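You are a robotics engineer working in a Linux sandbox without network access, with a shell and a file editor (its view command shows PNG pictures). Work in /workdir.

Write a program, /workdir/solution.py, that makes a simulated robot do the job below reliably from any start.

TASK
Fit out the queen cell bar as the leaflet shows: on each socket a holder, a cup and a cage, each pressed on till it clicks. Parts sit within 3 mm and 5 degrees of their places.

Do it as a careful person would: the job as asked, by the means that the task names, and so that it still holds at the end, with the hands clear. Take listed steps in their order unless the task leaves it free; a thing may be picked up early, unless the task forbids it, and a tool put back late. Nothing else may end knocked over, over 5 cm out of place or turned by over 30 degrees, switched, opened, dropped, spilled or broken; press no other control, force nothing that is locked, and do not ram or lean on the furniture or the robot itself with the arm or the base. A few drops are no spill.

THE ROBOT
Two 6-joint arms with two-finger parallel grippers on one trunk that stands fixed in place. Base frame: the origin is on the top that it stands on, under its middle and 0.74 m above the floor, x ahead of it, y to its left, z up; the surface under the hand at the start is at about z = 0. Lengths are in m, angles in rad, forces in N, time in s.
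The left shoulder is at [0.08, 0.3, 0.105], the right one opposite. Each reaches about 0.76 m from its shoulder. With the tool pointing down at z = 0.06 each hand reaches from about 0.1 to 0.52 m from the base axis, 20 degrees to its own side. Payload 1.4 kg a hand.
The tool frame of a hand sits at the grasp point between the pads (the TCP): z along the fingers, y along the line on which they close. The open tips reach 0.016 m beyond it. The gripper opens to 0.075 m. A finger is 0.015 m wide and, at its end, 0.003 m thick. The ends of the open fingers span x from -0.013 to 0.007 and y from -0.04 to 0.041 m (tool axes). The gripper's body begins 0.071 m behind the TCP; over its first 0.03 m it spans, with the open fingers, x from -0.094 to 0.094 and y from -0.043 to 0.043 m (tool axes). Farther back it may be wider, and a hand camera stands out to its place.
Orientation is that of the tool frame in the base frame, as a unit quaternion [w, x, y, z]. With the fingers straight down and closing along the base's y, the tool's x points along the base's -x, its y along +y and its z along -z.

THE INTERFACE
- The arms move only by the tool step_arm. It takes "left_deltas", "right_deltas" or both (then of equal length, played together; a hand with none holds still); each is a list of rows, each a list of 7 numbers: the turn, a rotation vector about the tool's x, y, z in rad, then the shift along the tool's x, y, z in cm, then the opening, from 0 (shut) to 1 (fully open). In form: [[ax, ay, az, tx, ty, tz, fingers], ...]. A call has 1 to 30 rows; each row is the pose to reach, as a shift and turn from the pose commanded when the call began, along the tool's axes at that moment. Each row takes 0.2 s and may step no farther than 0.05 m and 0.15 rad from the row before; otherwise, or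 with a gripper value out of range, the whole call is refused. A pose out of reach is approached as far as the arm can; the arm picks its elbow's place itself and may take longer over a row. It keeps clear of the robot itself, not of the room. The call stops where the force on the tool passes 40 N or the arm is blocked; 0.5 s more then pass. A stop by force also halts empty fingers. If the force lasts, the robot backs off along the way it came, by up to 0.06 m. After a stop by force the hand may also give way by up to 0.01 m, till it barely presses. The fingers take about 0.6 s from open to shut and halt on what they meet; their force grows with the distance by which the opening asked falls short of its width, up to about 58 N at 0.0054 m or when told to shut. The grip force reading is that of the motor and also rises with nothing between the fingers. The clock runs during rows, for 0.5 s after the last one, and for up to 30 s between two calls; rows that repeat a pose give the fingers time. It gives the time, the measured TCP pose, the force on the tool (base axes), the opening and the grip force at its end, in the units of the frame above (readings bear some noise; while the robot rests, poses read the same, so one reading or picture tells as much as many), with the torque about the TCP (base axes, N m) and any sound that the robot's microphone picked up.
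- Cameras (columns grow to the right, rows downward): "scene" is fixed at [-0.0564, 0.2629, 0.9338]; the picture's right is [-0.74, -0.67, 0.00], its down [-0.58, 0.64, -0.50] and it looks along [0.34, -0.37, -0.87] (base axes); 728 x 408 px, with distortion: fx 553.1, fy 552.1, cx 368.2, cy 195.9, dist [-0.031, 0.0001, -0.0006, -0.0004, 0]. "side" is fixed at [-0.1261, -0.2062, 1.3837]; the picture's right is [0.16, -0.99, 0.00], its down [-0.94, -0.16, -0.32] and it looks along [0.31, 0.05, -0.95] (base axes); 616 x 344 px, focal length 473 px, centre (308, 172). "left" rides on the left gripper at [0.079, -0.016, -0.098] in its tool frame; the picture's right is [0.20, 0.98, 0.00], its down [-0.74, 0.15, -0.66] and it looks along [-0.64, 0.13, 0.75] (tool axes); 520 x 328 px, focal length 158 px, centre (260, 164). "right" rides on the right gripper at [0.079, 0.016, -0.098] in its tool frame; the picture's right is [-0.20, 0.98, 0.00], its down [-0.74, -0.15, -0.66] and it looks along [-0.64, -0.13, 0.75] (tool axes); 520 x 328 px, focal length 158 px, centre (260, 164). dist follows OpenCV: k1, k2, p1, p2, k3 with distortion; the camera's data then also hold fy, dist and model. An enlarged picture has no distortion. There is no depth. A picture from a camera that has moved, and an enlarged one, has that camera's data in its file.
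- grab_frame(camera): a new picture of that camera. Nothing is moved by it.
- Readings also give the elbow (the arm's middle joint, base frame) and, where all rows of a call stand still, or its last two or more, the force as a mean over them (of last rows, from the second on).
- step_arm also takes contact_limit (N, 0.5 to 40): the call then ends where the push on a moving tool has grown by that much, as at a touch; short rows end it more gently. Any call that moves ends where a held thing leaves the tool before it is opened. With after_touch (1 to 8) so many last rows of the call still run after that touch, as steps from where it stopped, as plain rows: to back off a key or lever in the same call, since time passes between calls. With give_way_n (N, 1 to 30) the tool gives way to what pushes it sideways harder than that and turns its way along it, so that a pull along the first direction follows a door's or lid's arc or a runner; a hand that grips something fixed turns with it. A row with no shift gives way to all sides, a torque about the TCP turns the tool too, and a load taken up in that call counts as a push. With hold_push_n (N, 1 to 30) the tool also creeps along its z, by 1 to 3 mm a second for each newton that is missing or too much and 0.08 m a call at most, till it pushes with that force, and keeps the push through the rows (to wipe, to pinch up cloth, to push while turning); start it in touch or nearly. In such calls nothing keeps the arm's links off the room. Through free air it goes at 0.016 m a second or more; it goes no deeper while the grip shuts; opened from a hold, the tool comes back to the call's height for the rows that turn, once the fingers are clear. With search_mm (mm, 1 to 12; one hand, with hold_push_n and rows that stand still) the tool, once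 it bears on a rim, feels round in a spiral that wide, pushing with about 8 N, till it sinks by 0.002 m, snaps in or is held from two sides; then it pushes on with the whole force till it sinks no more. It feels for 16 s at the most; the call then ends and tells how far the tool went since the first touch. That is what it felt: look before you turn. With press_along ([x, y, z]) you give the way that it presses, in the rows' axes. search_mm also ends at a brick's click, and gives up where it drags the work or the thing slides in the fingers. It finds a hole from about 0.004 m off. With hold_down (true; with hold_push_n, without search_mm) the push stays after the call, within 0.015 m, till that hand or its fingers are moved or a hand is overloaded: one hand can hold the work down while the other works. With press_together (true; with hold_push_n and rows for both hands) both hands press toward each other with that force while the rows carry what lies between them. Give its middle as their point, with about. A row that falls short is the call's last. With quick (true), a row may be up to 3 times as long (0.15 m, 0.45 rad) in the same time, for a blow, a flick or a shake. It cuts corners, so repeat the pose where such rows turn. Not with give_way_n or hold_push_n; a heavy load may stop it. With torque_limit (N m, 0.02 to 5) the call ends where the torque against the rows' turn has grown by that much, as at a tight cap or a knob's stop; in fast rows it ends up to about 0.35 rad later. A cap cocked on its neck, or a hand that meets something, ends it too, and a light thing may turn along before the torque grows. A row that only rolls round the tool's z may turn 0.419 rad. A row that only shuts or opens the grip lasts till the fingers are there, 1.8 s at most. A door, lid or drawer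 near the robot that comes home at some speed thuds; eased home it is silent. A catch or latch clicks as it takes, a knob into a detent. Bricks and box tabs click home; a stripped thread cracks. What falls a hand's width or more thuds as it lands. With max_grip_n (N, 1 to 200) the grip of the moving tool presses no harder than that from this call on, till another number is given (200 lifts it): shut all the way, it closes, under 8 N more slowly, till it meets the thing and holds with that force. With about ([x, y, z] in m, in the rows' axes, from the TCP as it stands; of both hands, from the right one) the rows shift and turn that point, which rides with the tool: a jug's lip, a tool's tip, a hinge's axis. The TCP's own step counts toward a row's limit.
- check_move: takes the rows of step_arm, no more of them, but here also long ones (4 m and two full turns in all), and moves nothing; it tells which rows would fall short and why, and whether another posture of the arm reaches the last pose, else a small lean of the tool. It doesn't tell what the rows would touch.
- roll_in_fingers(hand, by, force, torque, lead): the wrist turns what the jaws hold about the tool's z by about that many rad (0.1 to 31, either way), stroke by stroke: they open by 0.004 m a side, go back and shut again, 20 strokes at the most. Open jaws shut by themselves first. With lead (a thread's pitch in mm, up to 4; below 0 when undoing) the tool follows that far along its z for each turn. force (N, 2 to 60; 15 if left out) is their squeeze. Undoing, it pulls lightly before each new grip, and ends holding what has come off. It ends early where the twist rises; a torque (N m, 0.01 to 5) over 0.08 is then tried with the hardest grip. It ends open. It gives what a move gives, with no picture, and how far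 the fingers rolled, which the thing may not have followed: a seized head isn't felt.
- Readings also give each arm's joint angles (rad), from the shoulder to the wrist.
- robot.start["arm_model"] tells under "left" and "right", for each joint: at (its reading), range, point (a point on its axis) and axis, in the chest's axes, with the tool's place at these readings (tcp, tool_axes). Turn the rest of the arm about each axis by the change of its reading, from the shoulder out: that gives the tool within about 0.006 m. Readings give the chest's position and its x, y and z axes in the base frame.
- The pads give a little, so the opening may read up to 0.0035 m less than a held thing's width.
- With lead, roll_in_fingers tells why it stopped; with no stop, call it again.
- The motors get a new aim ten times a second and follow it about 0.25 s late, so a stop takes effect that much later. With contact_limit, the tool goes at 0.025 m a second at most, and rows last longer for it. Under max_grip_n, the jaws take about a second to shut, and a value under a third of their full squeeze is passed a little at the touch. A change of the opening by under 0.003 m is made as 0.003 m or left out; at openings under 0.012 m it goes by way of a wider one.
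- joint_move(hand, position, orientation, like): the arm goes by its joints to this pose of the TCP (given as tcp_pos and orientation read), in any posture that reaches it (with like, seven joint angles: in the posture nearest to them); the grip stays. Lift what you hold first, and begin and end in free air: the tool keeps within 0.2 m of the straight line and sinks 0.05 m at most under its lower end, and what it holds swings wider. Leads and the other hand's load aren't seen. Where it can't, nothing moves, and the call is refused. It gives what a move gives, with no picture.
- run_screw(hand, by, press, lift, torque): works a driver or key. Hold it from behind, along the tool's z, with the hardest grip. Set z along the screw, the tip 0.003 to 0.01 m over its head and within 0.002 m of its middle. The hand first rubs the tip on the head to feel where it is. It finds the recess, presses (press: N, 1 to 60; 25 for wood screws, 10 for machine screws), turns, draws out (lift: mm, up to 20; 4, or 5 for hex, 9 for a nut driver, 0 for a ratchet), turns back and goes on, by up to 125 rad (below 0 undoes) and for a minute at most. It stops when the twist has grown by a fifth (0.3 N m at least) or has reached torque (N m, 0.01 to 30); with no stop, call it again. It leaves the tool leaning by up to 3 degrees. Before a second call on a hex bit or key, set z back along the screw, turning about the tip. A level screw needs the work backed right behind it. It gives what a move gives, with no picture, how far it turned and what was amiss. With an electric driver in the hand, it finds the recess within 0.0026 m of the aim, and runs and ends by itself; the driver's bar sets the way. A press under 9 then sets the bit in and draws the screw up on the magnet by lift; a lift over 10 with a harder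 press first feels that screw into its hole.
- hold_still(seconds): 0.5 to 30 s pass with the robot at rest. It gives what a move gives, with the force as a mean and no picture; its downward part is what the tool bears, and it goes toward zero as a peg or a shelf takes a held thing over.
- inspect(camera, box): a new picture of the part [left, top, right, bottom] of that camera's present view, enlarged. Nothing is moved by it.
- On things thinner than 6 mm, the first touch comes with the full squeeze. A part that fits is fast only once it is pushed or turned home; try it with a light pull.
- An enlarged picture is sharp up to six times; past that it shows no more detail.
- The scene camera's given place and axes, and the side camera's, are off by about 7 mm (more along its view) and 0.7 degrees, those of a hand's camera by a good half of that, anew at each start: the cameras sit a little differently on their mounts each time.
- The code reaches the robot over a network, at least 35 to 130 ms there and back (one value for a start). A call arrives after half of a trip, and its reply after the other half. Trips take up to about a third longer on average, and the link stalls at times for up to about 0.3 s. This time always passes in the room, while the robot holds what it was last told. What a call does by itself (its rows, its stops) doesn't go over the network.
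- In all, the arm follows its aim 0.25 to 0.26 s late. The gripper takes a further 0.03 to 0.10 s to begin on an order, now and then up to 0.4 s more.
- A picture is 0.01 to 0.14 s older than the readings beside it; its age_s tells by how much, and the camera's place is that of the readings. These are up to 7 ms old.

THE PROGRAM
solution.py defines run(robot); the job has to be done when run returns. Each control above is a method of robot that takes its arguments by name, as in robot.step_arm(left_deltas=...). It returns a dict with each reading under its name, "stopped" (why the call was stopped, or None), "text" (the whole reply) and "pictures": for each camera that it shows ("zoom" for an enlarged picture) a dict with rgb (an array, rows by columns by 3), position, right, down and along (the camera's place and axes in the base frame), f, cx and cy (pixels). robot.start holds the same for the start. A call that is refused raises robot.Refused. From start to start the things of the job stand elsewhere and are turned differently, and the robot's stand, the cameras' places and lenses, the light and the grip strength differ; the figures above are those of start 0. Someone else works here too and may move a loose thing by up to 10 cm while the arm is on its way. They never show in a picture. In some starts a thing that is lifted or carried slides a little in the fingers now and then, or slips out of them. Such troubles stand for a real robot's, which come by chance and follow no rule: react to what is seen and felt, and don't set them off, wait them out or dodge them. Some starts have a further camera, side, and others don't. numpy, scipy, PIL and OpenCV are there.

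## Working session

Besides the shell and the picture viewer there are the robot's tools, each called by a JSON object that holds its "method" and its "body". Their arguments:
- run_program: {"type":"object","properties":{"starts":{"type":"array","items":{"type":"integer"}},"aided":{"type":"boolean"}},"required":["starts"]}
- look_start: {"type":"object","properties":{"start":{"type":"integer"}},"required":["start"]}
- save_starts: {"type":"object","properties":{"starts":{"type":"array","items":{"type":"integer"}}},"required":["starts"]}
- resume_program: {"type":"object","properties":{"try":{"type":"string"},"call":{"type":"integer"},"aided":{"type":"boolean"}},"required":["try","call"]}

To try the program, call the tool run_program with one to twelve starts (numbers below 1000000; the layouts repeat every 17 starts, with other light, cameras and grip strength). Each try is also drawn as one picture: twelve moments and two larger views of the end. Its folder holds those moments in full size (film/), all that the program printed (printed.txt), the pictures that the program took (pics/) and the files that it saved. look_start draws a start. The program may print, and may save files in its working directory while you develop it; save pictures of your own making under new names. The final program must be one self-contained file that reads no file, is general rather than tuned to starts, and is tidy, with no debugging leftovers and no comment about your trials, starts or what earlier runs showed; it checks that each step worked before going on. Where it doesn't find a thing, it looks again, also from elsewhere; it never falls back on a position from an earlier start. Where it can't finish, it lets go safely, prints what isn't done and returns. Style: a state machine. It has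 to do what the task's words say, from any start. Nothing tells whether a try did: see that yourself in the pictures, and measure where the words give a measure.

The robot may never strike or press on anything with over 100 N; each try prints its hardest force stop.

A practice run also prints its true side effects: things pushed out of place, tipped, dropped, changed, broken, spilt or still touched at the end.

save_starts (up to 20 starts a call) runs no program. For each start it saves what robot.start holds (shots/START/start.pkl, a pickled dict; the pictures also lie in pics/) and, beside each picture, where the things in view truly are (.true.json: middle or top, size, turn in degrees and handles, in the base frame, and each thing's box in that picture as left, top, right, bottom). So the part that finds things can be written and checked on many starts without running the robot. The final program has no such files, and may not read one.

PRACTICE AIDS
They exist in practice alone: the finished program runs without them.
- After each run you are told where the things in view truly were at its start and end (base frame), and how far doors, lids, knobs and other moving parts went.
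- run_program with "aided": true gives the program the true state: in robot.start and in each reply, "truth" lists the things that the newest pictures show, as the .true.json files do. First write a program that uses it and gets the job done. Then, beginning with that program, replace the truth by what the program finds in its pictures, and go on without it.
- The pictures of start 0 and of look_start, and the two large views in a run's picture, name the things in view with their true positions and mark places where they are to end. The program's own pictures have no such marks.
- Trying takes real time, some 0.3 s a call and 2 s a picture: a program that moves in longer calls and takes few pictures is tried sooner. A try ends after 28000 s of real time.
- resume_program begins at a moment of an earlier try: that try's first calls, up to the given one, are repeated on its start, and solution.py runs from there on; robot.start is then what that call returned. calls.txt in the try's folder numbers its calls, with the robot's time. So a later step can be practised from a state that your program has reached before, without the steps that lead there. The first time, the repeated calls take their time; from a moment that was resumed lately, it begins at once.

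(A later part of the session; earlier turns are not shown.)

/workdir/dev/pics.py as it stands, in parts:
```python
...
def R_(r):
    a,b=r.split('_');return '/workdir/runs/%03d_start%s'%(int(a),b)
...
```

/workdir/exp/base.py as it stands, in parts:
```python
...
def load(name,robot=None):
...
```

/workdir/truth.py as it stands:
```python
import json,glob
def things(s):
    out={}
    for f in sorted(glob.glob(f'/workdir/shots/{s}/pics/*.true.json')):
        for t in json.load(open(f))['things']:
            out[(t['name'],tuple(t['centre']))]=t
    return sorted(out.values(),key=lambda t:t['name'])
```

```bash
cd /workdir; cat src/g_planner.py dev/trace.py
```

```text
# ---------------------------------------------------------------- choosing picks and puts

BEARINGS = np.arange(24) * np.pi / 12
TILTS = np.radians([0, 15, -15, 30, -28, 44, -38])
TURNING_TILT = TILTS[5]      # a part taken like this is stood up by tilting the tool the other way
HOVER = 0.045


class Stance:
    """A pose of one arm's tool that is approached from straight above."""

    def __init__(self, arm, p, R, gap, cost, socket=None):
        self.arm, self.p, self.R, self.gap, self.cost, self.socket = arm, p, R, gap, cost, socket

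    @property
    def rise(self):
        return HOVER if self.socket is None else 0.03

    def hover(self):
        return self.arm.chain.readings_for(self.p + UP * self.rise, self.R)


def is_standing(axis):
    return np.abs(axis[..., 2]) > 0.8


def grasp_point(kind, centre, axis, R, gap, offset=0.0):
    """Where the TCP goes to take a part with the tool's axes at R.

    A lying part is taken offset from its middle, toward the camera.
    """
    x, y = R[..., 0], R[..., 1]
    down = unit(y * y[..., 2:] - UP)
    slope = (down * x).sum(-1)
    pad = np.interp(slope, [-0.57, 0, 0.57], [-0.004, 0.0005, 0.006])
    corner = np.maximum((0.007 - pad) * slope, (-0.005 - pad) * slope)
    lying = np.minimum(kind.radius - kind.tips[1], kind.radius - 0.0005 - (gap / 2 + 0.002) * np.abs(y[..., 2]))
    depth = np.where(is_standing(axis), kind.length / 2 - kind.tips[0], lying) - corner
    along = axis * (np.sign((axis * x).sum(-1)) * offset * ~is_standing(axis))[..., None]
    return centre + along + down * depth[..., None] - x * pad[..., None] - R[..., 2] * 0.0165


def tilt_for(held, pitch):
    """The tool's tilt at which a held part leans by pitch from upright toward the camera."""
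    return wrapped(pitch - np.arctan2(held.axis[0], -held.axis[2]))


class Planner:
    """Finds the cheapest next move for one kind of part, in the room as it is now.

    A part goes onto its socket from a standing start, so one that lies is first stood up on a
    free spot; one that can't be stood up as it lies is first laid down another way.
    """

    STEP = 3.0       # what one more pick and put costs

    def __init__(self, room, kind, shunned):
        self.room, self.kind, self.shunned = room, kind, shunned
        self.gap = 2 * kind.radius + 0.012
        self.sockets = np.flatnonzero(room.filled == KINDS.index(kind))
        grid = np.mgrid[0.11:0.48:0.028, -0.62:0.62:0.028, 0.008:0.009].reshape(3, -1).T
        space = np.minimum(*room.distances(grid, room.fixtures(room.arms[0], None)))
        self.spots = grid[space > 0.022 + kind.length / 3] * [1, 1, 0]
        self.detour = 2.0 * np.linalg.norm(self.spots[:, None] - room.sockets[self.sockets], axis=-1).min(1)

    def rate(self, arm, p, R, gap, rise=HOVER, ignore=None, socket=None):
        """The cost of each of these poses, from what it comes near; infinite where it can't be taken."""
        postures = arm.chain.readings_for(np.array([p, p + UP * rise]), R)
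        slack = arm.chain.slack(postures).min(0)
        cost, reached = np.full(len(p), np.inf), slack > 0.035
        spheres = hand_spheres(arm.chain, gap)
        table, firm, loose = self.room.clearances(arm, postures[0, reached], spheres, ignore, socket)
        cost[reached] = (ramp(slack[reached], 0.2, 0.03) + 1.5 * ramp(firm, 0.02, 0) + ramp(loose, 0.007, 0)
                         + 8 * ramp(loose, 0, -0.006) + np.where((table > -0.001) & (firm > 0) & (loose > -0.008), 0, np.inf))
        for other, posture in self.shunned:
            if other is arm:
                cost[reached] += 3 * np.exp(-((postures[1, reached] - posture) ** 2).sum(1) / 0.2 ** 2)
        return cost

    def insertion(self, arm, held):
        """The best way to press a held part onto a socket."""
        tilt, best = tilt_for(held, 0.0), Stance(arm, None, None, None, np.inf)
        if not TILTS.min() - 0.1 < tilt < TILTS.max() or abs(held.axis[1]) > 0.1:
            return best
        R = tool_axes(BEARINGS, tilt)
        view = 0.6 * np.abs(heading(BEARINGS) @ self.room.bar_axes[:, 0])
        for socket in self.sockets:
            p = self.room.part_on(socket, self.kind).centre - R @ held.centre
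            cost = self.rate(arm, p, R, self.gap, 0.03, socket=socket) + view + 12 * max(abs(tilt) - 0.07, 0)
            if cost.min() < best.cost:
                best = Stance(arm, p[cost.argmin()], R[cost.argmin()], self.gap, cost.min(), socket)
        return best

    def usual_grip(self, axis, tilt):
        part, R = Part(self.kind, np.zeros(3), axis), tool_axes(0.0, tilt)
        return part.in_tool(grasp_point(self.kind, part.centre, axis, R, self.gap, self.kind.offsets[0]), R)

    def over_spots(self, arm, held, tilt, spots):
        """Poses, by spot and bearing, in which a held part rests on the table; and their costs."""
        R = tool_axes(BEARINGS, tilt)
        p = spots[:, None] + UP * self.kind.lowest(R[0] @ held.axis) - R @ held.centre
        spheres = hand_spheres(arm.chain, self.gap)
        short = max(0.0, (spheres[:, 3] - spheres[:, :3] @ R[0, 2]).max() - p[0, 0, 2])
        p[..., 2] += short
        cost = self.rate(arm, p.reshape(-1, 3), np.tile(R, (len(spots), 1, 1)), self.gap).reshape(p.shape[:2])
        return p, R, cost + (150 * short if short < 0.007 else np.inf)

    @cached_property
    def from_standing(self):
        """What it costs to fit a part that stands on each spot."""
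        costs = []
        for arm in self.room.arms:
            grips = [self.usual_grip(UP, tilt) for tilt in TILTS]
            fits = np.array([self.insertion(arm, grip).cost for grip in grips])
            picks = {k: self.over_spots(arm, grips[k], TILTS[k], self.spots)[2].min(1) + abs(TILTS[k])
                     for k in np.argsort(fits)[:1 if fits[0] < 2 else 3] if fits[k] < np.inf}
            if picks:
                costs.append(np.min([pick + fits[k] for k, pick in picks.items()], 0))
                if 0 not in picks:
                    costs.append(self.over_spots(arm, grips[0], 0.0, self.spots)[2].min(1) + self.STEP + costs[-1].min())
        return np.min(costs + [np.full(len(self.spots), np.inf)], 0) + self.detour

    @cached_property
    def from_lying(self):
        """The same for a part that lies on each spot with its top toward each bearing."""
        grip = self.usual_grip(heading(0.0), TURNING_TILT)
        return np.min([self.over_spots(arm, grip, TURNING_TILT, self.spots)[2] + TURNING_TILT
                       + self.standing_up(arm, grip).cost for arm in self.room.arms], 0) + self.detour[:, None]

    def best_spot(self, arm, held, tilt, ahead):
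        """The best put on the table at this tilt, given the cost ahead by spot and bearing."""
        best = Stance(arm, None, None, self.gap, np.inf)
        order = np.argsort(ahead.min(1))
        for first in range(0, len(order), 30):
            spots = order[first:first + 30]
            if ahead[spots[0]].min() + self.STEP + 0.3 >= best.cost:
                break
            p, R, cost = self.over_spots(arm, held, tilt, self.spots[spots])
            cost += ahead[spots] + self.STEP
            spot, bearing = np.unravel_index(cost.argmin(), cost.shape)
            if cost.min() < best.cost:
                best = Stance(arm, p[spot, bearing], R[bearing], self.gap, cost.min())
        return best

    def standing_tilt(self, held):
        """The tilt at which to stand a held part on the table, and how far from upright it is then."""
        tilt = np.clip(tilt_for(held, 0.0), self.kind.least_tilt, TURNING_TILT)
        return tilt, angle_between(tool_axes(0.0, tilt) @ held.axis, UP)

    def standing_up(self, arm, held):
        tilt, lean = self.standing_tilt(held)
        if lean > self.kind.most_lean:
            return Stance(arm, None, None, None, np.inf)
        return self.best_spot(arm, held, tilt, self.from_standing[:, None] + 3 * lean)

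    def laying_down(self, arm, held):
        tilts = np.radians(np.arange(-38, 45, 2))
        slopes = np.abs((tool_axes(0.0, tilts) @ held.axis)[:, 2])
        k = np.argmin(slopes + 0.02 * np.abs(tilts))
        if slopes[k] > 0.45:
            return Stance(arm, None, None, None, np.inf)
        axis = tool_axes(0.0, tilts[k]) @ held.axis
        turn = int(np.rint(np.arctan2(axis[1], axis[0]) / BEARINGS[1]))
        return self.best_spot(arm, held, tilts[k], np.roll(self.from_lying, -turn, 1))

    def put(self, arm, held, may_insert=True):
        """The best place for a held part; its cost includes all that is still to do with the part."""
        best = self.insertion(arm, held) if may_insert else Stance(arm, None, None, None, np.inf)
        for steps, way in enumerate((self.standing_up, self.laying_down), 1):
            if best.cost > steps * self.STEP and len(self.spots):
                best = min(best, way(arm, held), key=lambda stance: stance.cost)
        return best

    def grasps(self, arm, part):
        """The ways in which an arm can take a part, the cheapest for each way of holding it."""
        kind, toward = self.kind, np.arctan2(part.axis[1], part.axis[0])
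        if is_standing(part.axis):
            families = [(BEARINGS, 2 * kind.radius, 0.0, 0.0, [0.0])]
        else:
            leans = np.radians([0, 10, -10, 18, -18])
            families = [([toward + turn], 2 * kind.radius, offset, 0.6 * (k > 0), leans)
                        for turn in (0, np.pi) for k, offset in enumerate(kind.offsets)]
            if kind is CUP:
                families.append(([toward + np.pi / 2, toward - np.pi / 2], kind.length, 0.0, 1.5, [0.0]))
        stances = []
        for bearings, width, offset, extra, leans in families:
            bearing, lean, tilt = (a.ravel() for a in np.meshgrid(bearings, leans, TILTS))
            R = Rotation.from_rotvec(np.outer(lean, part.axis)).as_matrix() @ tool_axes(bearing, tilt)
            for gap, narrow in ((width + 0.012, 0.0), (width + 0.006, 0.7)):
                p = grasp_point(kind, part.centre, part.axis, R, gap, offset * np.where((tilt > 0.6) | (kind is CAGE), 1, 0))
                cost = self.rate(arm, p, R, gap, ignore=part) + np.maximum(tilt, -2 * tilt) + 4 * np.abs(lean)
                for k in np.arange(len(TILTS)) + len(TILTS) * cost.reshape(-1, len(TILTS)).argmin(0):
                    if cost[k] < np.inf:
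                        stances.append(Stance(arm, p[k], R[k], gap, cost[k] + extra + narrow))
        return stances

    def least_ahead(self, held):
        """A lower bound on what put() costs."""
        tilt, lean = self.standing_tilt(held)
        if lean > self.kind.most_lean:
            return 2 * self.STEP + 1.2
        return min(12 * max(abs(tilt) + lean - 0.07, 0), self.STEP + 0.3 + 3 * lean)

    def pick(self, active):
        """(part, stance) of the best pick, or None; the arm that is out already is preferred."""
        options = []
        for part in self.room.loose:
            for arm in self.room.arms if part.kind is self.kind else ():
                for stance in self.grasps(arm, part):
                    stance.cost += 0.5 * (arm is not active) + np.linalg.norm(stance.p - arm.pose()[0])
                    held = part.in_tool(stance.p, stance.R)
                    options.append((stance.cost + self.least_ahead(held), part, stance, held))
        best, least, known = None, np.inf, {}
        for bound, part, stance, held in sorted(options, key=lambda option: option[0]):
            if bound + 0.5 > least:
                break
            key = (stance.arm.side, *np.rint(held.axis * 8), np.rint(held.centre @ held.axis / 0.008))
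            if key not in known:
                known[key] = self.put(stance.arm, held).cost
            if stance.cost + known[key] < least:
                best, least = (part, stance), stance.cost + known[key]
        return best


# ======== dev only
import os, pickle, time, resource, traceback
np.set_printoptions(precision=2, suppress=True, linewidth=220)
DEV = dict(calls=0, truth=None, n=0, offset=np.zeros(3), t0=time.time(), time=0)
def trace(*a): print(*[('%.4f' % x if isinstance(x, float) else x) for x in a], file=open('log.txt', 'a'))
def dev_call(arm, control, reply, heard):
    DEV['calls'] += 1; DEV['time'] = reply.get('time_s', DEV['time'])
    if reply.get('truth'): DEV['truth'] = reply['truth']; DEV['truth_call'] = DEV['calls']
    if heard or reply.get('stopped'): trace('  *', control, heard, reply.get('stopped'))
def dev_truth(kind, near):
    T = [t for t in DEV['truth'] or [] if t['name'].endswith(kind.name)]
    if not T: return None
    t = min(T, key=lambda t: np.linalg.norm(np.array(t['centre']) - DEV['offset'] - near))
    return np.array(t['centre']), t['tilt']
def dev_tr(kind, near):
    t = dev_truth(kind, near)
    return '' if t is None else 'TRUE-est %s tilt %d' % ((t[0] - DEV['offset'] - near) * 1e3, t[1])
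def dev_state(job, state):
    trace('[%s] call %d t %.0f cpu %.0f mem %.0f filled %s' % (state.__name__, DEV['calls'], DEV['time'], time.process_time(), resource.getrusage(0).ru_maxrss / 1e3, job.room.filled))
    if state.__name__ in ('choose', 'carry'):
        os.makedirs('ck', exist_ok=True)
        pickle.dump((state.__name__, dev_pack(job), DEV), open('ck/%d.pkl' % DEV['calls'], 'wb'))
def dev_part(p): return p and (p.kind.name, p.centre, p.axis, p.evidence)
def dev_pack(job):
    arms = [{k: (v.__dict__ if k == 'chain' else v) for k, v in a.__dict__.items() if k not in ('robot', 'lens')} for a in job.arms]
    return dict(arms=arms, arm=job.arms.index(job.arm), bar=job.bar and (job.bar.centre, job.bar.axes), free=None if job.free is None else np.packbits(job.free >= 0.5),
                loose=[dev_part(p) for p in job.room.loose], filled=job.room.filled, held=dev_part(job.held), misses=job.misses,
                shunned=[(job.arms.index(a), q) for a, q in job.shunned], searched=job.searched, visits=job.visits)
def dev_unpack(job, d):
    KN = {k.name: k for k in KINDS}
    for a, x in zip(job.arms, d['arms']):
        x = dict(x); a.chain.__dict__.update(x.pop('chain')); a.__dict__.update(x)
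    job.arm = job.arms[d['arm']]
    class B: centre, axes = d['bar']
    job.bar = B; job.free = np.unpackbits(d['free']).reshape(Plan.SHAPE).astype(np.float32)
    job.room.loose = [Part(KN[p[0]], *p[1:]) for p in d['loose']]; job.room.filled = d['filled'].copy()
    job.held = d['held'] and Part(KN[d['held'][0]], *d['held'][1:]); job.misses = d['misses']
    job.shunned = [(job.arms[i], q) for i, q in d['shunned']]; job.searched = d['searched']; job.visits = d['visits']
    job.room.chart(job.free, job.bar)
def dev_view(v): return dict(pixels=cv2.imencode('.png', v.pixels)[1], white=v.white, f=v.f, centre=v.centre, q=v.q, lag=v.lag, gap=v.gap, side='right' if v.chain.given_mount[0][1] > 0 else 'left')
def dev_save(name, job, views):
    pickle.dump((dev_pack(job), [dev_view(v) for v in views]), open('%s%d.pkl' % (name, DEV['calls']), 'wb'))
def dev_survey(job):
    r = job.arm.robot.inspect(camera='scene', box=[0, 0, 728, 408]); DEV['calls'] += 1
    DEV['truth'] = r.get('truth')
    if DEV['truth'] and not DEV['offset'].any():
        for _ in range(2): DEV['offset'] = DEV['offset'] + np.median([dev_truth(p.kind, p.centre)[0] - DEV['offset'] - p.centre for p in job.room.loose], 0) * [1, 1, 0]
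    c = job.bar.centre + DEV['offset']
    DEV['bar'] = np.array([np.rint((c[0] - .135) / .05) * .05 + .135, np.rint((c[1] + .23) / .05) * .05 - .23, .024])
    trace('bar', job.bar.centre * 1e3, 'offset', DEV['offset'] * 1e3, 'true', DEV['bar'] * 1e3, Counter(p.kind.name for p in job.room.loose))
    for p in job.room.loose: trace('   ', p.kind.name, p.centre * 1e3, p.axis, 'ev %.2f' % p.evidence, dev_tr(p.kind, p.centre))
def dev_desc(st):
    x = st.R[:, 0]; y = st.R[:, 1]; b = np.cross(UP, y)
    return '%s p%s b%.0f t%.0f l%.0f g%.0f c%.1f s%s' % (st.arm.side[0], np.rint(st.p * 1e3), np.degrees(np.arctan2(b[1], b[0])) % 360, -np.degrees(np.arcsin(x[2])), np.degrees(np.arcsin(y[2])), st.gap * 1e3, st.cost, st.socket)
def dev_plan(job, part): trace('  PLAN', part.kind.name, part.centre * 1e3, part.axis, dev_desc(job.stance))
def dev_pic(job, tag, view, shape, centre, axes, blockers=(), extra=None):
    DEV['n'] += 1; os.makedirs('dbg', exist_ok=True)
    name = shape and (shape.name if not isinstance(shape, Bar) else int(np.argmin(np.abs(Bar.SOCKETS - shape.origin))))
    d = dev_view(view); d.pop('pixels'); d['call'] = DEV['shot'].get(id(view), DEV['calls'])
    pickle.dump(dict(tag=tag, view=d, shape=name, centre=centre, axes=axes, blockers=[dev_part(b) for b in blockers], extra=extra, truth=DEV['truth'], offset=DEV['offset']), open('dbg/%04d.pkl' % DEV['n'], 'wb'))
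    cv2.imwrite('dbg/%04d.png' % DEV['n'], view.pixels[:, :, ::-1])
    return '#%d' % DEV['n']
DEV['shot'] = {}
def dev_fit(job, tag, view, fit, blockers=()):
    n = dev_pic(job, tag, view, fit.shape, fit.centre, fit.axes, blockers)
    if tag == 'site': return trace('  site', n, 'sup %.2f n %d' % (fit.support, fit.count), fit.centre * 1e3, np.degrees(rotvec(fit.axes @ job.room.bar_axes.T)))
    c, a = view.tool.T @ (fit.centre - view.tcp), view.tool.T @ fit.axis
    trace('  ' + tag, n, 'sup %.2f n %d' % (fit.support, fit.count), fit.centre * 1e3, 'tool', c * 1e3, 'gamma %.1f side %.1f' % (np.degrees(np.arctan2(a[0], -a[2])), np.degrees(a[1])), 'gap %.1f' % (view.gap * 1e3), dev_tr(fit.shape, fit.centre))
def dev_seen(job, view, part, seen):
    p = seen or part
    n = dev_pic(job, 'seen' if seen else 'UNSEEN', view, p.kind, p.centre, frame_of(p.axis), extra=dev_part(part))
    face = end_face(view, p.kind, p.centre, p.axis)
    trace('  seen' if seen else '  UNSEEN', n, p.centre * 1e3, 'moved', (p.centre - part.centre) * 1e3, 'turned %.0f' % np.degrees(angle_between(p.axis, part.axis)), 'ev %.2f was %.2f' % (p.evidence, part.evidence), 'face', np.array(face), dev_tr(p.kind, p.centre))
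def dev_miss(job, tag, miss, kind=None):
    kind = kind or job.held.kind
    seat = DEV['bar'] + job.room.bar_axes[:, 0].round() * Bar.SOCKETS[job.stance.socket] + UP * (kind.seat - Bar.TOP)
    t = dev_truth(kind, seat - DEV['offset'])
    est = ''
    if job.held:
        h = job.held.in_room(*job.arm.pose()); est = 'centre %s tilt %.1f' % ((h.centre - job.seat(kind) - UP * kind.length / 2) * 1e3, np.degrees(angle_between(h.axis, job.site[1][:, 2])))
    trace('  >' + tag, kind.name, 'miss', miss * 1e3, est, 'cam', job.arm.pose()[1][:2, 0], '' if t is None else 'TRUE %s tilt %d' % ((t[0] - seat) * 1e3, t[1]))
def dev_look(job, tag):
    held, site = job.held, job.site
    fit = job.measure_held(0.003); job.measure_site(0.002, fit.views)
    dev_miss(job, tag, job.arm.locate(job.held.ends[0]) - job.seat(held.kind))
    job.held, job.site = held, site
RESUME = None
def run(robot):
    if RESUME:
        robot.start = pickle.load(open(os.path.dirname(RESUME) + '/../start.pkl', 'rb'))
    else:
        pickle.dump(robot.start, open('start.pkl', 'wb'))
    job = Job(robot)
    try:
        if RESUME:
            name, d, dev = pickle.load(open(RESUME, 'rb')); DEV.update(dev); dev_unpack(job, d)
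            job.survey = getattr(job, name)
        job.work()
    except Exception:
        trace(traceback.format_exc()); raise
    trace('END', job.room.filled, dict(job.visits), 'calls', DEV['calls'], 'real %.0f' % (time.time() - DEV['t0']))
    print('END', job.room.filled, dict(job.visits))
```

```bash
cd /workdir; cat src/h_job.py
```

```text
# ---------------------------------------------------------------- the job

# Where a hand looks from: degrees inward, radius, height, tilt, lean and roll.
LOOKOUTS = np.array([(0, 0.22, 0.16, 0, 0, 0), (0, 0.31, 0.13, -0.05, -0.3, 0.4), (30, 0.32, 0.13, 0, 0.25, -0.5),
                     (55, 0.33, 0.14, 0, -0.2, 0.3), (65, 0.19, 0.13, -0.15, 0, -0.4), (30, 0.2, 0.12, 0.35, 0, 0.6),
                     (30, 0.22, 0.1, -0.1, 0.35, 0), (-35, 0.3, 0.15, 0, 0, -0.3), (-60, 0.19, 0.13, -0.2, 0, 0.3)])


class Job:
    """The state machine: each state is a method that returns the next one.

    survey -> choose -> approach -> grasp -> carry -> set_down -> choose ...
                                                   -> align -> press -> release -> choose ...
    A part that is missing leads to search, a move that is cut short to recover.
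    """

    MOST_VISITS = {"survey": 3, "search": 12, "choose": 140, "grasp": 80, "carry": 140, "recover": 25}

    def __init__(self, robot):
        self.arms = [Arm(robot, side) for side in ("right", "left")]
        self.room, self.arm = Room(self.arms), self.arms[0]
        self.bar = self.free = None
        self.part = None           # the loose part that is to be taken
        self.seen = None           # that part, as the hand's camera last saw it
        self.held = None           # the part in the fingers, in the tool's frame
        self.stance = None         # the pose that the tool is heading for
        self.site = None           # the socket's place and the bar's axes, as the hand's camera last saw them
        self.shunned = []          # postures in which something has failed
        self.searched = False      # whether the table was searched since a part last went missing
        self.misses = 0            # presses of the held part that didn't click
        self.visits = Counter()

    def work(self):
        state = self.survey
        while state:
            name = state.__name__
            self.visits[name] += 1
            if self.visits[name] > self.MOST_VISITS.get(name, np.inf):
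                state = self.finish
            dev_state(self, state)  # DEV
            try:
                state = state()
            except Interrupted:
                state = None if state == self.finish else self.recover
        for kind, needed in zip(KINDS, range(1, 4)):
            if (self.room.filled < needed).any():
                print(f"Not done: no {kind.name} on sockets {(np.flatnonzero(self.room.filled < needed) + 1).tolist()}.")

    # ------------------------------------------------------------ helpers

    def planner(self, kind):
        return Planner(self.room, kind, self.shunned)

    def shun(self):
        self.shunned.append((self.stance.arm, self.stance.hover()))

    def travel(self, goal):
        """Take the arm that is out to a posture; False if there is no clear way."""
        route = self.room.route(self.arm, goal, hand_spheres(self.arm.chain, self.arm.gap, self.held))
        if route:
            self.arm.go(*route)
        return bool(route)

    def park(self):
        if not self.travel(self.arm.home):
            self.arm.rise(0.06)
            return self.travel(self.arm.home)
        return True

    def bring_out(self, arm):
        """Make this the arm that is out; the other one waits at home."""
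        if arm is not self.arm and self.park():
            self.arm = arm
        return arm is self.arm

    def follow(self, reach, ground=None):
        """Measure the part that is to be taken anew; the table's height is known if it was touched."""
        seen, kind = self.seen, self.seen.kind
        view = self.arm.close_view(seen.ends, kind.radius + reach + 0.002)
        _, centre, axes = best_match(view, kind, [(seen.centre, frame_of(seen.axis))], [reach, reach, 0.002])
        slope = 0.004 if is_standing(seen.axis) or kind is not CAGE else 0.03
        expected = seen.centre if ground is None else np.r_[seen.centre[:2], ground + kind.lowest(seen.axis)]
        fit = Fit([view], kind, centre, axes, belief([0.01, 0.01, 0.002 if ground is None else 0.0003],
                                                     [slope, slope, 0.1]), expected=expected)
        dev_fit(self, "follow", view, fit)  # DEV
        self.seen = Part(kind, fit.centre, fit.axis, seen.evidence)
        return fit.support > 0.45

    def still_held(self):
        """Whether the fingers are on the part; one that they have lost is looked for."""
        if self.held and self.arm.gap < 1.4 * self.held.kind.radius:
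            self.held, self.searched = None, False
        return bool(self.held)

    def measure_held(self, reach=0.002, blockers=()):
        """See where the held part lies in the fingers; gives the fit."""
        p, R = self.arm.pose()
        part, kind = self.held.in_room(p, R), self.held.kind
        view = self.arm.close_view(part.ends, kind.radius + 0.006)
        for span, turns in ((reach, (0, -0.08, 0.08)), (0.012, np.arange(-0.6, 0.61, 0.1))):
            poses = [(part.centre, frame_of(rot(R[:, 1] * turn) @ part.axis)) for turn in turns]
            _, centre, axes = best_match(view, kind, poses, [span, 0.001, span], blockers, R)
            frame = np.column_stack([np.cross(R[:, 1], part.axis), R[:, 1], part.axis])
            loose = 1 if span == reach else 4
            fit = Fit([view], kind, centre, axes, belief(loose * np.array([0.001, 0.001, 0.003]), [0.02, 0.05, 0.02], frame),
                      blockers, expected=part.centre)
            dev_fit(self, "held", view, fit)  # DEV
            if fit.support > 0.55:
                self.held = Part(kind, fit.centre, fit.axis, part.evidence).in_tool(view.tcp, view.tool)
                break
        return fit

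    def measure_site(self, reach, views=()):
        """See where the socket is; False if the bar doesn't show there."""
        (place, axes), shape = self.site, Bar(self.stance.socket)
        view = self.arm.close_view(place + np.outer([-0.075, 0.075], axes[:, 0]), 0.02)
        shift = place - self.room.sockets[self.stance.socket]
        blockers = [Part(part.kind, part.centre + shift, UP) for part in self.room.fitted()]
        blockers += [self.held.in_room(view.tcp, view.tool)] if self.held else []
        _, centre, _ = best_match(view, shape, [(place, axes)], reach, blockers)
        fit = Fit([view, *views], shape, centre, axes, belief(0.006, 0.015), blockers)
        dev_fit(self, "site", view, fit, blockers)  # DEV
        if fit.support > 0.6:
            self.site = (fit.centre, fit.axes)
        return fit.support > 0.6

    def seat(self, kind):
        """Where the foot of a part is when it is home on the socket."""
        return self.site[0] + UP * (kind.seat - kind.length / 2 - Bar.TOP)

    def let_go(self, gap, rise):
        self.arm.command(self.arm.q)
        self.held = None
        self.arm.fingers(gap)
        self.arm.rise(rise)

    # ------------------------------------------------------------ states

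    def survey(self):
        """Look the table over with both hands, calibrate them on what they see, and chart the room."""
        views, chains = [], [arm.chain for arm in self.arms]
        for arm in self.arms:
            arm.go(arm.home)
            fingers = []
            for gap in (Arm.FULL_GAP, 0.025):
                arm.fingers(gap)
                fingers.append(arm.view_of(arm.picture(190, 110, 140)))
            arm.fingers(0.0)
            wide = []
            for lookout in LOOKOUTS[:None if arm.side == "right" else -2]:
                arm.go(arm.posture(*lookout + (self.visits["survey"] > 1) * RANDOM.normal(0, [5, 0, 0, 0.1, 0.1, 0.2])))
                wide.append(arm.wide_view())
            arm.go(arm.home)
            arm.white[:] = white_of([view.pixels for view in wide])
            support = find_mount(arm.chain, fingers)
            trace("mount", arm.side, support, arm.chain.mount_shift * 1e3)  # DEV
            views += wide
        dev_save("survey", self, views)  # DEV
        rough_calibration(chains, views)
        mosaic = Mosaic(views)
        bar = mosaic.bar()
        if bar is None:
            return self.survey
        self.room.loose = [part for kind in KINDS for part in mosaic.parts(kind, bar)]
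        fine_calibration(chains, mosaic, bar, self.room.loose)
        mosaic = Mosaic(views)
        self.bar, self.free = mosaic.bar() or bar, mosaic.free
        self.room.chart(self.free, self.bar)
        dev_survey(self)  # DEV
        return self.choose

    def search(self):
        """Look the table over again, from new places that are clear."""
        views = []
        for arm in sorted(self.arms, key=lambda arm: arm is not self.arm):
            if not self.bring_out(arm):
                continue
            arm.fingers(0.0)
            for lookout in LOOKOUTS:
                varied = lookout + RANDOM.normal(0, [9, 0.025, 0.015, 0.12, 0.12, 0.35], (30, 6))
                goals = np.array([arm.posture(*row) for row in varied])
                goals = goals[arm.chain.slack(goals) > 0.05]
                goals = goals[self.room.clearances(arm, goals, hand_spheres(arm.chain, 0.0)).min(0) > 0.03]
                if len(goals) and self.travel(goals[0]):
                    views.append(arm.wide_view())
        if views:
            mosaic = Mosaic(views)
            found = [part for kind in KINDS[self.room.filled.min():]
                     for part in mosaic.parts(kind, self.bar, self.room.fitted())]
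            self.room.loose = found + [
                part for part in self.room.loose if mosaic.free[Plan.cell(part.centre)] < 0.5
                and all(np.linalg.norm(part.centre - other.centre) > 0.015 for other in found if other.kind is part.kind)]
            self.free = np.maximum(self.free, mosaic.free)
            self.room.chart(self.free, self.bar)
        self.searched = True
        dev_survey(self)  # DEV
        return self.choose

    def choose(self):
        """Pick the next part: first all holders, then all cups, then all cages."""
        stage = self.room.filled.min()
        if stage == len(KINDS):
            return self.finish
        known = Counter(part.kind for part in self.room.loose)
        if not self.searched and any(known[kind] < (self.room.filled <= k).sum() for k, kind in enumerate(KINDS)):
            return self.search
        choice = self.planner(KINDS[stage]).pick(self.arm)
        if choice is None:
            return self.search
        self.part, self.stance = choice
        dev_plan(self, self.part)  # DEV
        return self.approach

    def approach(self):
        """Go over the part, and see that it lies as it did."""
        part, kind = self.part, self.part.kind
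        if self.bring_out(self.stance.arm):
            self.arm.fingers(self.stance.gap)
        if self.arm is not self.stance.arm or not self.travel(self.stance.hover()):
            trace("  no route")  # DEV
            self.shun()
            return self.choose
        view = self.arm.close_view(part.ends, kind.radius + 0.02)
        seen = recognise([view], kind, part.centre, 0.016)
        dev_seen(self, view, part, seen)  # DEV
        if seen is None:
            self.room.loose.remove(part)
            self.searched = False
            self.shun()
            return self.choose
        evidence = seen.evidence + min(part.evidence, 0.5) * seen.axis @ part.axis
        seen.axis, seen.evidence = (seen.axis, evidence) if evidence >= 0 else (-seen.axis, -evidence)
        if np.linalg.norm(seen.centre - part.centre) > 0.009 or angle_between(seen.axis, part.axis) > 0.25:
            part.centre, part.axis = np.r_[seen.centre[:2], kind.lowest(seen.axis)], seen.axis
            part.evidence = seen.evidence
            return self.choose
        self.seen = seen
        return self.grasp

    def grasp(self):
        """Go down on the part by sight, shut the fingers on it and lift it."""
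        arm, part, kind, stance = self.arm, self.part, self.part.kind, self.stance
        grip = part.in_tool(stance.p, stance.R).centre
        standing = is_standing(part.axis)
        if standing:
            self.seen.axis = UP * np.sign(self.seen.axis[2])

        def move(height, sideways, upward):
            R = stance.R if standing else turn_onto(part.axis, self.seen.axis) @ stance.R
            arm.place(grip, self.seen.centre + UP * height, R, sideways, upward, rounds=4)

        move(0.022, 0.0015, 0.002)
        found, ground = self.follow(0.004), None
        if found and kind is CUP:
            spheres = hand_spheres(arm.chain, arm.gap)
            lowest = spheres[np.argmin(spheres[:, :3] @ stance.R[2] - spheres[:, 3])]
            move(0.004 - (kind.tips[0] if standing else 0.0), 0.0015, 0.0015)
            if arm.touch(lowest[:3], 0.009):
                ground = arm.locate(lowest[:3])[2] - lowest[3]
                found = self.follow(0.003, ground)
        elif found:
            move(0.0, 0.001, 0.001)
            found = self.follow(0.003)
        if found:
            move(0.0, 0.001, 0.001)
            found = self.follow(0.002, ground)
        if found:
            arm.fingers(0.0, kind.squeeze)
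            found = min(abs(arm.gap + 0.0008 - width) for width in (2 * kind.radius, kind.length)) < 0.002
        trace("  grip", found, arm.gap, "want", grip * 1e3, "seen", self.seen.in_tool(*arm.pose()).centre * 1e3)  # DEV
        if not found:
            self.let_go(stance.gap, stance.rise)
            self.shun()
            return self.choose
        self.held, self.misses = self.seen.in_tool(*arm.pose()), 0
        self.held.centre[1] = 0.0
        if abs(self.held.axis[1]) < 0.7:
            self.held.axis = unit(self.held.axis * [1, 0, 1])
        self.room.loose.remove(part)
        arm.rise(stance.rise)
        if not self.still_held():
            return self.choose
        self.measure_held(0.003)
        return self.carry

    def carry(self):
        """Take the held part over a socket, or over the spot where it is to be set down."""
        before = self.held
        stance = self.planner(before.kind).put(self.arm, before, self.misses < 4)
        if stance.cost == np.inf:
            return self.finish
        self.stance = stance
        dev_plan(self, before)  # DEV
        if not self.travel(stance.hover()):
            trace("  no route")  # DEV
            self.shun()
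            return self.carry
        if not self.still_held():
            return self.choose
        self.measure_held()
        if np.linalg.norm(self.held.centre - before.centre) > 0.004 or angle_between(self.held.axis, before.axis) > 0.08:
            return self.carry
        return self.set_down if stance.socket is None else self.align

    def set_down(self):
        """Put the held part on the table, to take it anew."""
        arm, stance, kind = self.arm, self.stance, self.held.kind
        part = self.held.in_room(stance.p, stance.R)
        low = self.held.centre - stance.R[2] * kind.lowest(part.axis)
        spot = stance.p + stance.R @ low
        arm.place(low, spot + UP * 0.022, stance.R, 0.003, 0.003)
        arm.place(low, spot + UP * 0.005, stance.R, 0.003, 0.0015)
        arm.touch(low, 0.014)
        part = self.held.in_room(*arm.pose())
        part.axis = UP * np.sign(part.axis[2]) if is_standing(part.axis) else unit(part.axis * [1, 1, 0])
        part.centre[2] = kind.lowest(part.axis)
        self.room.loose.append(part)
        self.let_go(stance.gap, stance.rise)
        return self.choose

    def align(self):
        """Bring the held part's foot just over its seat, by sight of both."""
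        arm, kind = self.arm, self.held.kind
        self.site = (self.room.sockets[self.stance.socket], self.room.bar_axes)
        if not self.measure_site(0.012):
            self.shun()
            return self.carry
        low = kind.entry + 0.003
        for height in (low + 0.009, low, low, low, low):
            R = turn_onto(self.stance.R @ self.held.axis, UP) @ self.stance.R
            arm.place(self.held.ends[0], self.seat(kind) + UP * height, R, 0.0005 if height == low else 0.001,
                      0.0012, 0.015, rounds=5)
            if not self.still_held():
                return self.choose
            fit = self.measure_held()
            self.measure_site(0.003, fit.views)
            miss = arm.locate(self.held.ends[0]) - self.seat(kind)
            dev_miss(self, "align", miss)  # DEV
            if height == low and np.hypot(*miss[:2]) < 0.0006:
                break
        return self.press

    def press(self):
        """Press the held part down, harder and harder, till it clicks."""
        arm, kind = self.arm, self.held.kind
        foot, clicks, line = self.held.ends[0], arm.clicks, self.seat(kind)
        R = arm.pose()[1]
        arm.touch(foot, kind.entry + 0.004)
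        dev_look(self, "touched")  # DEV
        for force in (10, 15, 20, 25, 30):
            arm.push(foot, line, R, force)
            trace("  push", force, (arm.locate(foot) - line) * 1e3, arm.force, arm.clicks - clicks)  # DEV
            if arm.clicks > clicks:
                dev_look(self, "clicked")  # DEV
                return self.release
        dev_look(self, "stuck")  # DEV
        self.misses += 1
        arm.command(arm.q)
        arm.rise(self.stance.rise - 0.005)
        if not self.still_held():
            return self.choose
        self.measure_held(0.004)
        return self.carry

    def release(self):
        """Let go of the part that has clicked, and see that it sits on its socket."""
        kind, socket = self.held.kind, self.stance.socket
        self.let_go(self.stance.gap, self.stance.rise + 0.005)
        self.room.filled[socket] += 1
        self.measure_site(0.003)
        part = Part(kind, self.seat(kind) + UP * kind.length / 2, UP)
        view = self.arm.close_view(part.ends, kind.radius + 0.006)
        fit = Fit([view], kind, part.centre, frame_of(UP), belief(0.002, 0.03))
        dev_fit(self, "seated", view, fit)  # DEV
        dev_miss(self, "seated", fit.centre - part.centre, kind)  # DEV
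        return self.choose

    def recover(self):
        """Take the push off after a move that was cut short, and get clear."""
        if self.bar is None:
            return self.survey
        self.arm.command(self.arm.q)
        was_held = self.held
        if self.stance and bool(was_held) == self.still_held():
            self.shun()
        if was_held and not self.held or self.arm.gap < 0.03 and not self.held and self.stance:
            self.arm.fingers(self.stance.gap)
        self.arm.rise(0.025)
        return self.carry if self.held else self.choose

    def finish(self):
        """Put down what is still held, and take the hands clear."""
        if self.still_held():
            self.stance = self.planner(self.held.kind).put(self.arm, self.held, may_insert=False)
            if self.stance.cost < np.inf and self.travel(self.stance.hover()):
                self.set_down()
            else:
                self.arm.touch(self.held.centre, 0.15)
                self.let_go(2 * self.held.kind.radius + 0.012, HOVER)
        if self.bar is not None:
            self.park()
        return None


def run(robot):
    Job(robot).work()
```

```bash
cd /workdir/dev; cat common.py pics.py episodes.py t27.py; cat ../exp/c2.py | head -40; ls ../; ls ../runs 2>/dev/null | head -40
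```

```text
import sys,pickle,time,glob,json; sys.path.insert(0,'/workdir')
from mont import mont
from truth import things
for _f in sorted(glob.glob('/workdir/src/*.py')): exec(compile(open(_f).read(),_f,'exec'))
np.set_printoptions(precision=2,suppress=True,linewidth=200)
def load_survey(s):
    d=pickle.load(open(f'/workdir/runs/007_start{s}/log.pkl','rb'));st=pickle.load(open(f'/workdir/shots/{s}/start.pkl','rb'))
    chains={h:Chain(d['model'][h],np.array(d['chest']),st['pictures'][h]) for h in('right','left')}
    views=[];gv={}
    for h,ch in chains.items():
        white=white_of([st['pictures'][h]['rgb']]+[L['pic']['rgb'] for L in d['log'] if L['hand']==h])
        for L in d['log']:
            if L['hand']!=h: continue
            q=np.array(L['r'][h+'_joint angles'])[Chain.JOINTS]
            views.append(View(L['pic'],white,ch,ch.readings_of(L['pic'],q),np.clip((L['q']-q)/[.003,.008,.01,.008,.008,.008],-1,1),0.))
        gv[h]=[View(p,white,ch,ch.readings_of(p,np.array(r[h+'_joint angles'])[Chain.JOINTS]),0.,r[h+'_finger_gap']) for r,p in d['grip'][h][:2]]
    return chains,views,gv
def draw(view,items,scale=1,crop=None):
    im=np.clip(view.layer('rgb'),0,255).astype(np.uint8)[:,:,::-1]
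    im=cv2.resize(im,None,fx=scale,fy=scale,interpolation=cv2.INTER_CUBIC);U=[]
    for it in items:
        _,uv,n=visible_edges(view,*it);U.append(uv)
        for u in uv: cv2.circle(im,tuple(int(round(x)) for x in (u+.5)*scale-.5),0 if scale<2 else 1,(255,0,255),-1)
    if crop:
        c=((view.project(items[0][1])[0]+.5)*scale).astype(int);im=np.pad(im,((crop,crop),(crop,crop),(0,0)));c=np.clip(c,0,np.array(im.shape[1::-1])-2*crop)
        im=im[c[1]:c[1]+2*crop,c[0]:c[0]+2*crop]
    return np.ascontiguousarray(im)
exec(open('/workdir/exp/base.py').read())
def bgr(v): return np.ascontiguousarray(np.clip(v.layer('rgb'),0,255).astype(np.uint8)[:,:,::-1])
def sheet(run,sel=None,cols=3,scale=1,out='/workdir/v/a.png'):
    d=load(run+'/state.pkl');ims=[]
    for i,(tag,v,k,c,A) in enumerate(d['pics']):
        if sel is not None and i not in sel: continue
        im=draw(v,[(Bar(k) if isinstance(k,int) else {x.name:x for x in KINDS}[k],c,A)])
        cv2.putText(im,'%d %s'%(i,tag),(5,15),0,.5,(0,255,255),1);ims.append(im)
    mont(ims,out,cols,scale);return d
class FakeRobot:
    def __init__(s,n): s.start=pickle.load(open(f'/workdir/shots/{n}/start.pkl','rb'))
def trace(*a): pass
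KN={k.name:k for k in KINDS}
def load_room(s):
    d=pickle.load(open(f'/workdir/dev/room{s}.pkl','rb'));arms=[Arm(FakeRobot(s),h) for h in('right','left')]
    for a in arms: a.chain.__dict__.update(d['chains'][a.side]);a.q=a.home.copy()
    room=Room(arms);room.loose=[Part(KN[n],c,a) for n,c,a in d['parts']]
    class B: centre,axes=d['bar']
    room.chart(d['free'].astype(np.float32),B);return room
def desc(st):
    x=st.R[:,0];z=st.R[:,2];y=st.R[:,1];b=np.cross(UP,y)
    return '%s p%s b%.0f t%.0f l%.0f g%.0f c%.1f s%s'%(st.arm.side[0],np.rint(st.p*1e3),np.degrees(np.arctan2(b[1],b[0]))%360,-np.degrees(np.arcsin(x[2])),np.degrees(np.arcsin(y[2])),st.gap*1e3,st.cost,st.socket)
from common import *
def load_pic(run,n):
    d=pickle.load(open(f'{run}/dbg/{n:04d}.pkl','rb'));px=cv2.imread(f'{run}/dbg/{n:04d}.png')[:,:,::-1].copy()
    if run not in CH:
        f=sorted(glob.glob(run+'/ck/*.pkl'))[0];st=pickle.load(open(f,'rb'))[1];CH[run]={}
        for a in st['arms']:
            c=object.__new__(Chain);c.__dict__.update(a['chain']);CH[run][a['side']]=c
    v=d['view'];view=View(dict(rgb=px,f=v['f'],cx=v['centre'][0]+.5,cy=v['centre'][1]+.5),v['white'],CH[run][v['side']],v['q'],v['lag'],v['gap'])
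    d['shape']=Bar(d['shape']) if isinstance(d['shape'],int) else KN.get(d['shape'],STUD)
    d['blockers']=[Part(KN.get(b[0],STUD),*b[1:]) for b in d['blockers']]
    return view,d
CH={}
def R_(r):
    a,b=r.split('_');return '/workdir/runs/%03d_start%s'%(int(a),b)
if __name__=='__main__':
    ims=[];run=None;raw='-r' in sys.argv;cols=3
    for a in sys.argv[1:]:
        if a=='-r': continue
        if a[0]=='c': cols=int(a[1:]);continue
        if '_' in a: run=R_(a);continue
        v,d=load_pic(run,int(a))
        im=bgr(v) if raw else draw(v,[(d['shape'],d['centre'],d['axes'],d['blockers'])])
        cv2.putText(im,'%s %s'%(a,d['tag']),(5,15),0,.5,(0,255,255),1);ims.append(im)
    mont(ims,'/workdir/v/a.png',cols,1)
from pics import *
import re
def episodes(run):
    "yields dict(kind, follow n, held [n...], rows) from a log"
    out=[];cur=None;lastf=None;sock=None;lasth=None;lasts=None
    for l in open(run+'/log.txt'):
        m=re.match(r'  (follow|held|site) #(\d+)',l)
        if m:
            n=int(m.group(2))
            if m.group(1)=='follow': lastf=n;cur=None
            elif m.group(1)=='held':
                if cur is None: cur=dict(follow=lastf,held=[],marks=[],pressed=None);out.append(cur)
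                cur['held'].append(n);lasth=n
            else: lasts=n
        m=re.match(r'  PLAN.* s(\d)$',l)
        if m: sock=int(m.group(1))
        m=re.match(r'  >(\w+) (\w+) .*TRUE \[(.*)\] tilt (\d+)',l)
        if m and cur and m.group(1)!='seated': cur['marks'].append((m.group(1),lasth,lasts,sock,np.array(m.group(3).split(),float),int(m.group(4))))
        if l.startswith('[press]') and cur and cur['pressed'] is None: cur['pressed']=lasth
    return out
def anchor(run,e):
    v,d=load_pic(run,e['follow']);h=Part(d['shape'],d['centre'],d['axes'][:,2]).in_tool(v.tcp,v.tool)
    h.centre[1]=0
    if abs(h.axis[1])<.7: h.axis=unit(h.axis*[1,0,1])
    return h
RUNS=[R_(r) for r in('12_0','12_1','12_4','12_7','15_7')]
if __name__=='__main__':
  for run in RUNS:
    for e in episodes(run):
        if not e['marks']: continue
        h=anchor(run,e);s=''
        for tag,nh,ns,sock,T,tilt in e['marks']:
            if nh>(e['pressed'] or 1e9): break
            v,d=load_pic(run,nh);_,ds=load_pic(run,ns)
            p=h.in_room(v.tcp,v.tool);seat=ds['centre']+UP*(h.kind.seat-Bar.TOP)
            err=v.tool.T@((p.centre-seat)*1e3-T);old=v.tool.T@((d['centre']-seat)*1e3-T)
            s+=' | %s t%.0f/%d'%(np.round(err,1),np.degrees(angle_between(p.axis,ds['axes'][:,2])),tilt)
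        print(run[-8:],e['follow'],h.kind.name,re.sub(' +',' ',s)[:150])
from episodes import *
def slide_fit(view,h,slide=.003,turn=.04):
    p,R=view.tcp,view.tool;part=h.in_room(p,R);pad=p+R@[0,0,.009]
    modes=np.array([np.r_[-UP*slide,0,0,0],np.r_[np.cross(R[:,1],part.centre-pad),R[:,1]]*turn])
    cov=modes.T@modes+np.linalg.inv(belief([.0003,.0006,.0003],[.012,.002,.012],R))
    fit=Fit([view],h.kind,part.centre,frame_of(part.axis),np.linalg.inv(cov),reach=.001)
    return fit,Part(h.kind,fit.centre,fit.axis).in_tool(p,R)
if __name__=='__main__':
  from collections import defaultdict
  A=defaultdict(list)
  for run in RUNS:
    for e in episodes(run):
        h=anchor(run,e);s=''
        for n in [n for n in e['held'] if n<=(e['pressed'] or 1e9)][:5]:
            v,d=load_pic(run,n);fit,g=slide_fit(v,h)
            dc=(g.centre-h.centre)*1e3;dg=np.degrees(np.cross(h.axis,g.axis)[1])
            s+=' | %.1f %.1f %.1f g%.1f s%.2f'%(*dc,dg,fit.support);A[h.kind.name].append([*dc,dg,fit.support])
        if h.kind is not CAGE or e['follow']<500 or e['follow']>1500: print(run[-8:],e['follow'],h.kind.name,'%d'%np.degrees(np.arctan2(h.axis[0],-h.axis[2])),s)
  for k,a in A.items(): print(k,len(a),np.median(a,0),np.std(a,0))

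def check(arm, poses):
    p0, R0, _, _ = arm.chain.frames(arm.aim)
    rows = [list(rotvec(R0.T @ R)) + list(R0.T @ (p - p0) * 100) + [0.5] for p, R in poses]
    try: return arm.robot.check_move(**{arm.side + '_deltas': [[float(x) for x in r] for r in rows]})
    except arm.robot.Refused as e: return dict(text='REF ' + str(e))
def run(robot):
    job = Job(robot)
    for a in job.arms: a.go(a.home); a.fingers(0.035)
    rng = np.random.default_rng(int(robot.start['right_tcp_pos'][2] * 1e5)); out = []; t0 = time.time()
    while time.time() - t0 < 420:
        arm = job.arms[len(out) % 2]
        p = rng.uniform([0.05, -0.55, 0.0], [0.27, 0.55, 0.15])
        R = tool_axes(rng.uniform(0, 2 * np.pi), rng.uniform(-0.9, 0.8) * rng.integers(2))
        q = arm.chain.solve(p, R)
        if arm.chain.slack(q) < 0.02: continue
        out.append((arm.side, q, p, R, check(arm, [(p, R)])['text']))
    pickle.dump((out, robot.start, [a.aim for a in job.arms]), open('checks.pkl', 'wb'))
build.py
dev
exp
mont.py
pics
runs
shots
solution.py
src
start0
truth.py
v
002_start9
003_start9
004_start6
004_start9
005_start14
006_start9
007_start0
007_start1
007_start11
007_start14
007_start15
007_start3
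007_start4
007_start7
008_start0
009_start0
010_start0
011_start0
012_start0
012_start1
012_start4
012_start7
013_start1
014_start7
015_start7
016_start1
016_start3
```

```bash
cd /workdir/dev; cat > t30.py <<'E'
from pics import *
# list all approach pictures with truth
rows=[]
for r in ('12_0','12_1','12_4','12_7','15_7'):
    run=R_(r)
    for f in sorted(glob.glob(run+'/dbg/*.pkl')):
        d=pickle.load(open(f,'rb'))
        if d['tag'] not in('seen','UNSEEN'): continue
        n=int(f[-8:-4]);k,c,a,ev=d['extra']
        T=[t for t in d['truth'] or [] if t['name'].endswith(k)]
        if not T: continue
        t=min(T,key=lambda t:np.linalg.norm(np.array(t['centre'])-d['offset']-c))
        rows.append((r,n,k,d['tag'],np.array(t['centre'])-d['offset'],t['tilt'],t))
pickle.dump(rows,open('approach.pkl','wb'))
print(Counter((r[2],r[3],int(round(r[5]/30)*30)) for r in rows)); print(rows[0][6])
E
python3 t30.py; python3 pics.py 12_0 1 19 74 77 12_1 1 43 86 96 12_4 20 c3 -r
```

```text
Counter({('holder', 'seen', 0): 128, ('cage', 'seen', 0): 24, ('cup', 'seen', 90): 19, ('holder', 'UNSEEN', 120): 11, ('cage', 'seen', 90): 9, ('cup', 'seen', 0): 7, ('cup', 'UNSEEN', 90): 6, ('holder', 'UNSEEN', 180): 3, ('holder', 'seen', 180): 3, ('holder', 'seen', 120): 2, ('cup', 'UNSEEN', 0): 2, ('holder', 'UNSEEN', 0): 1})
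{'name': 'cup holder', 'centre': [0.432, -0.169, 0.008], 'size': [0.024, 0.024, 0.016], 'yaw': 177.0, 'tilt': 0, 'foot_top_z': [0.0, 0.017]}
```

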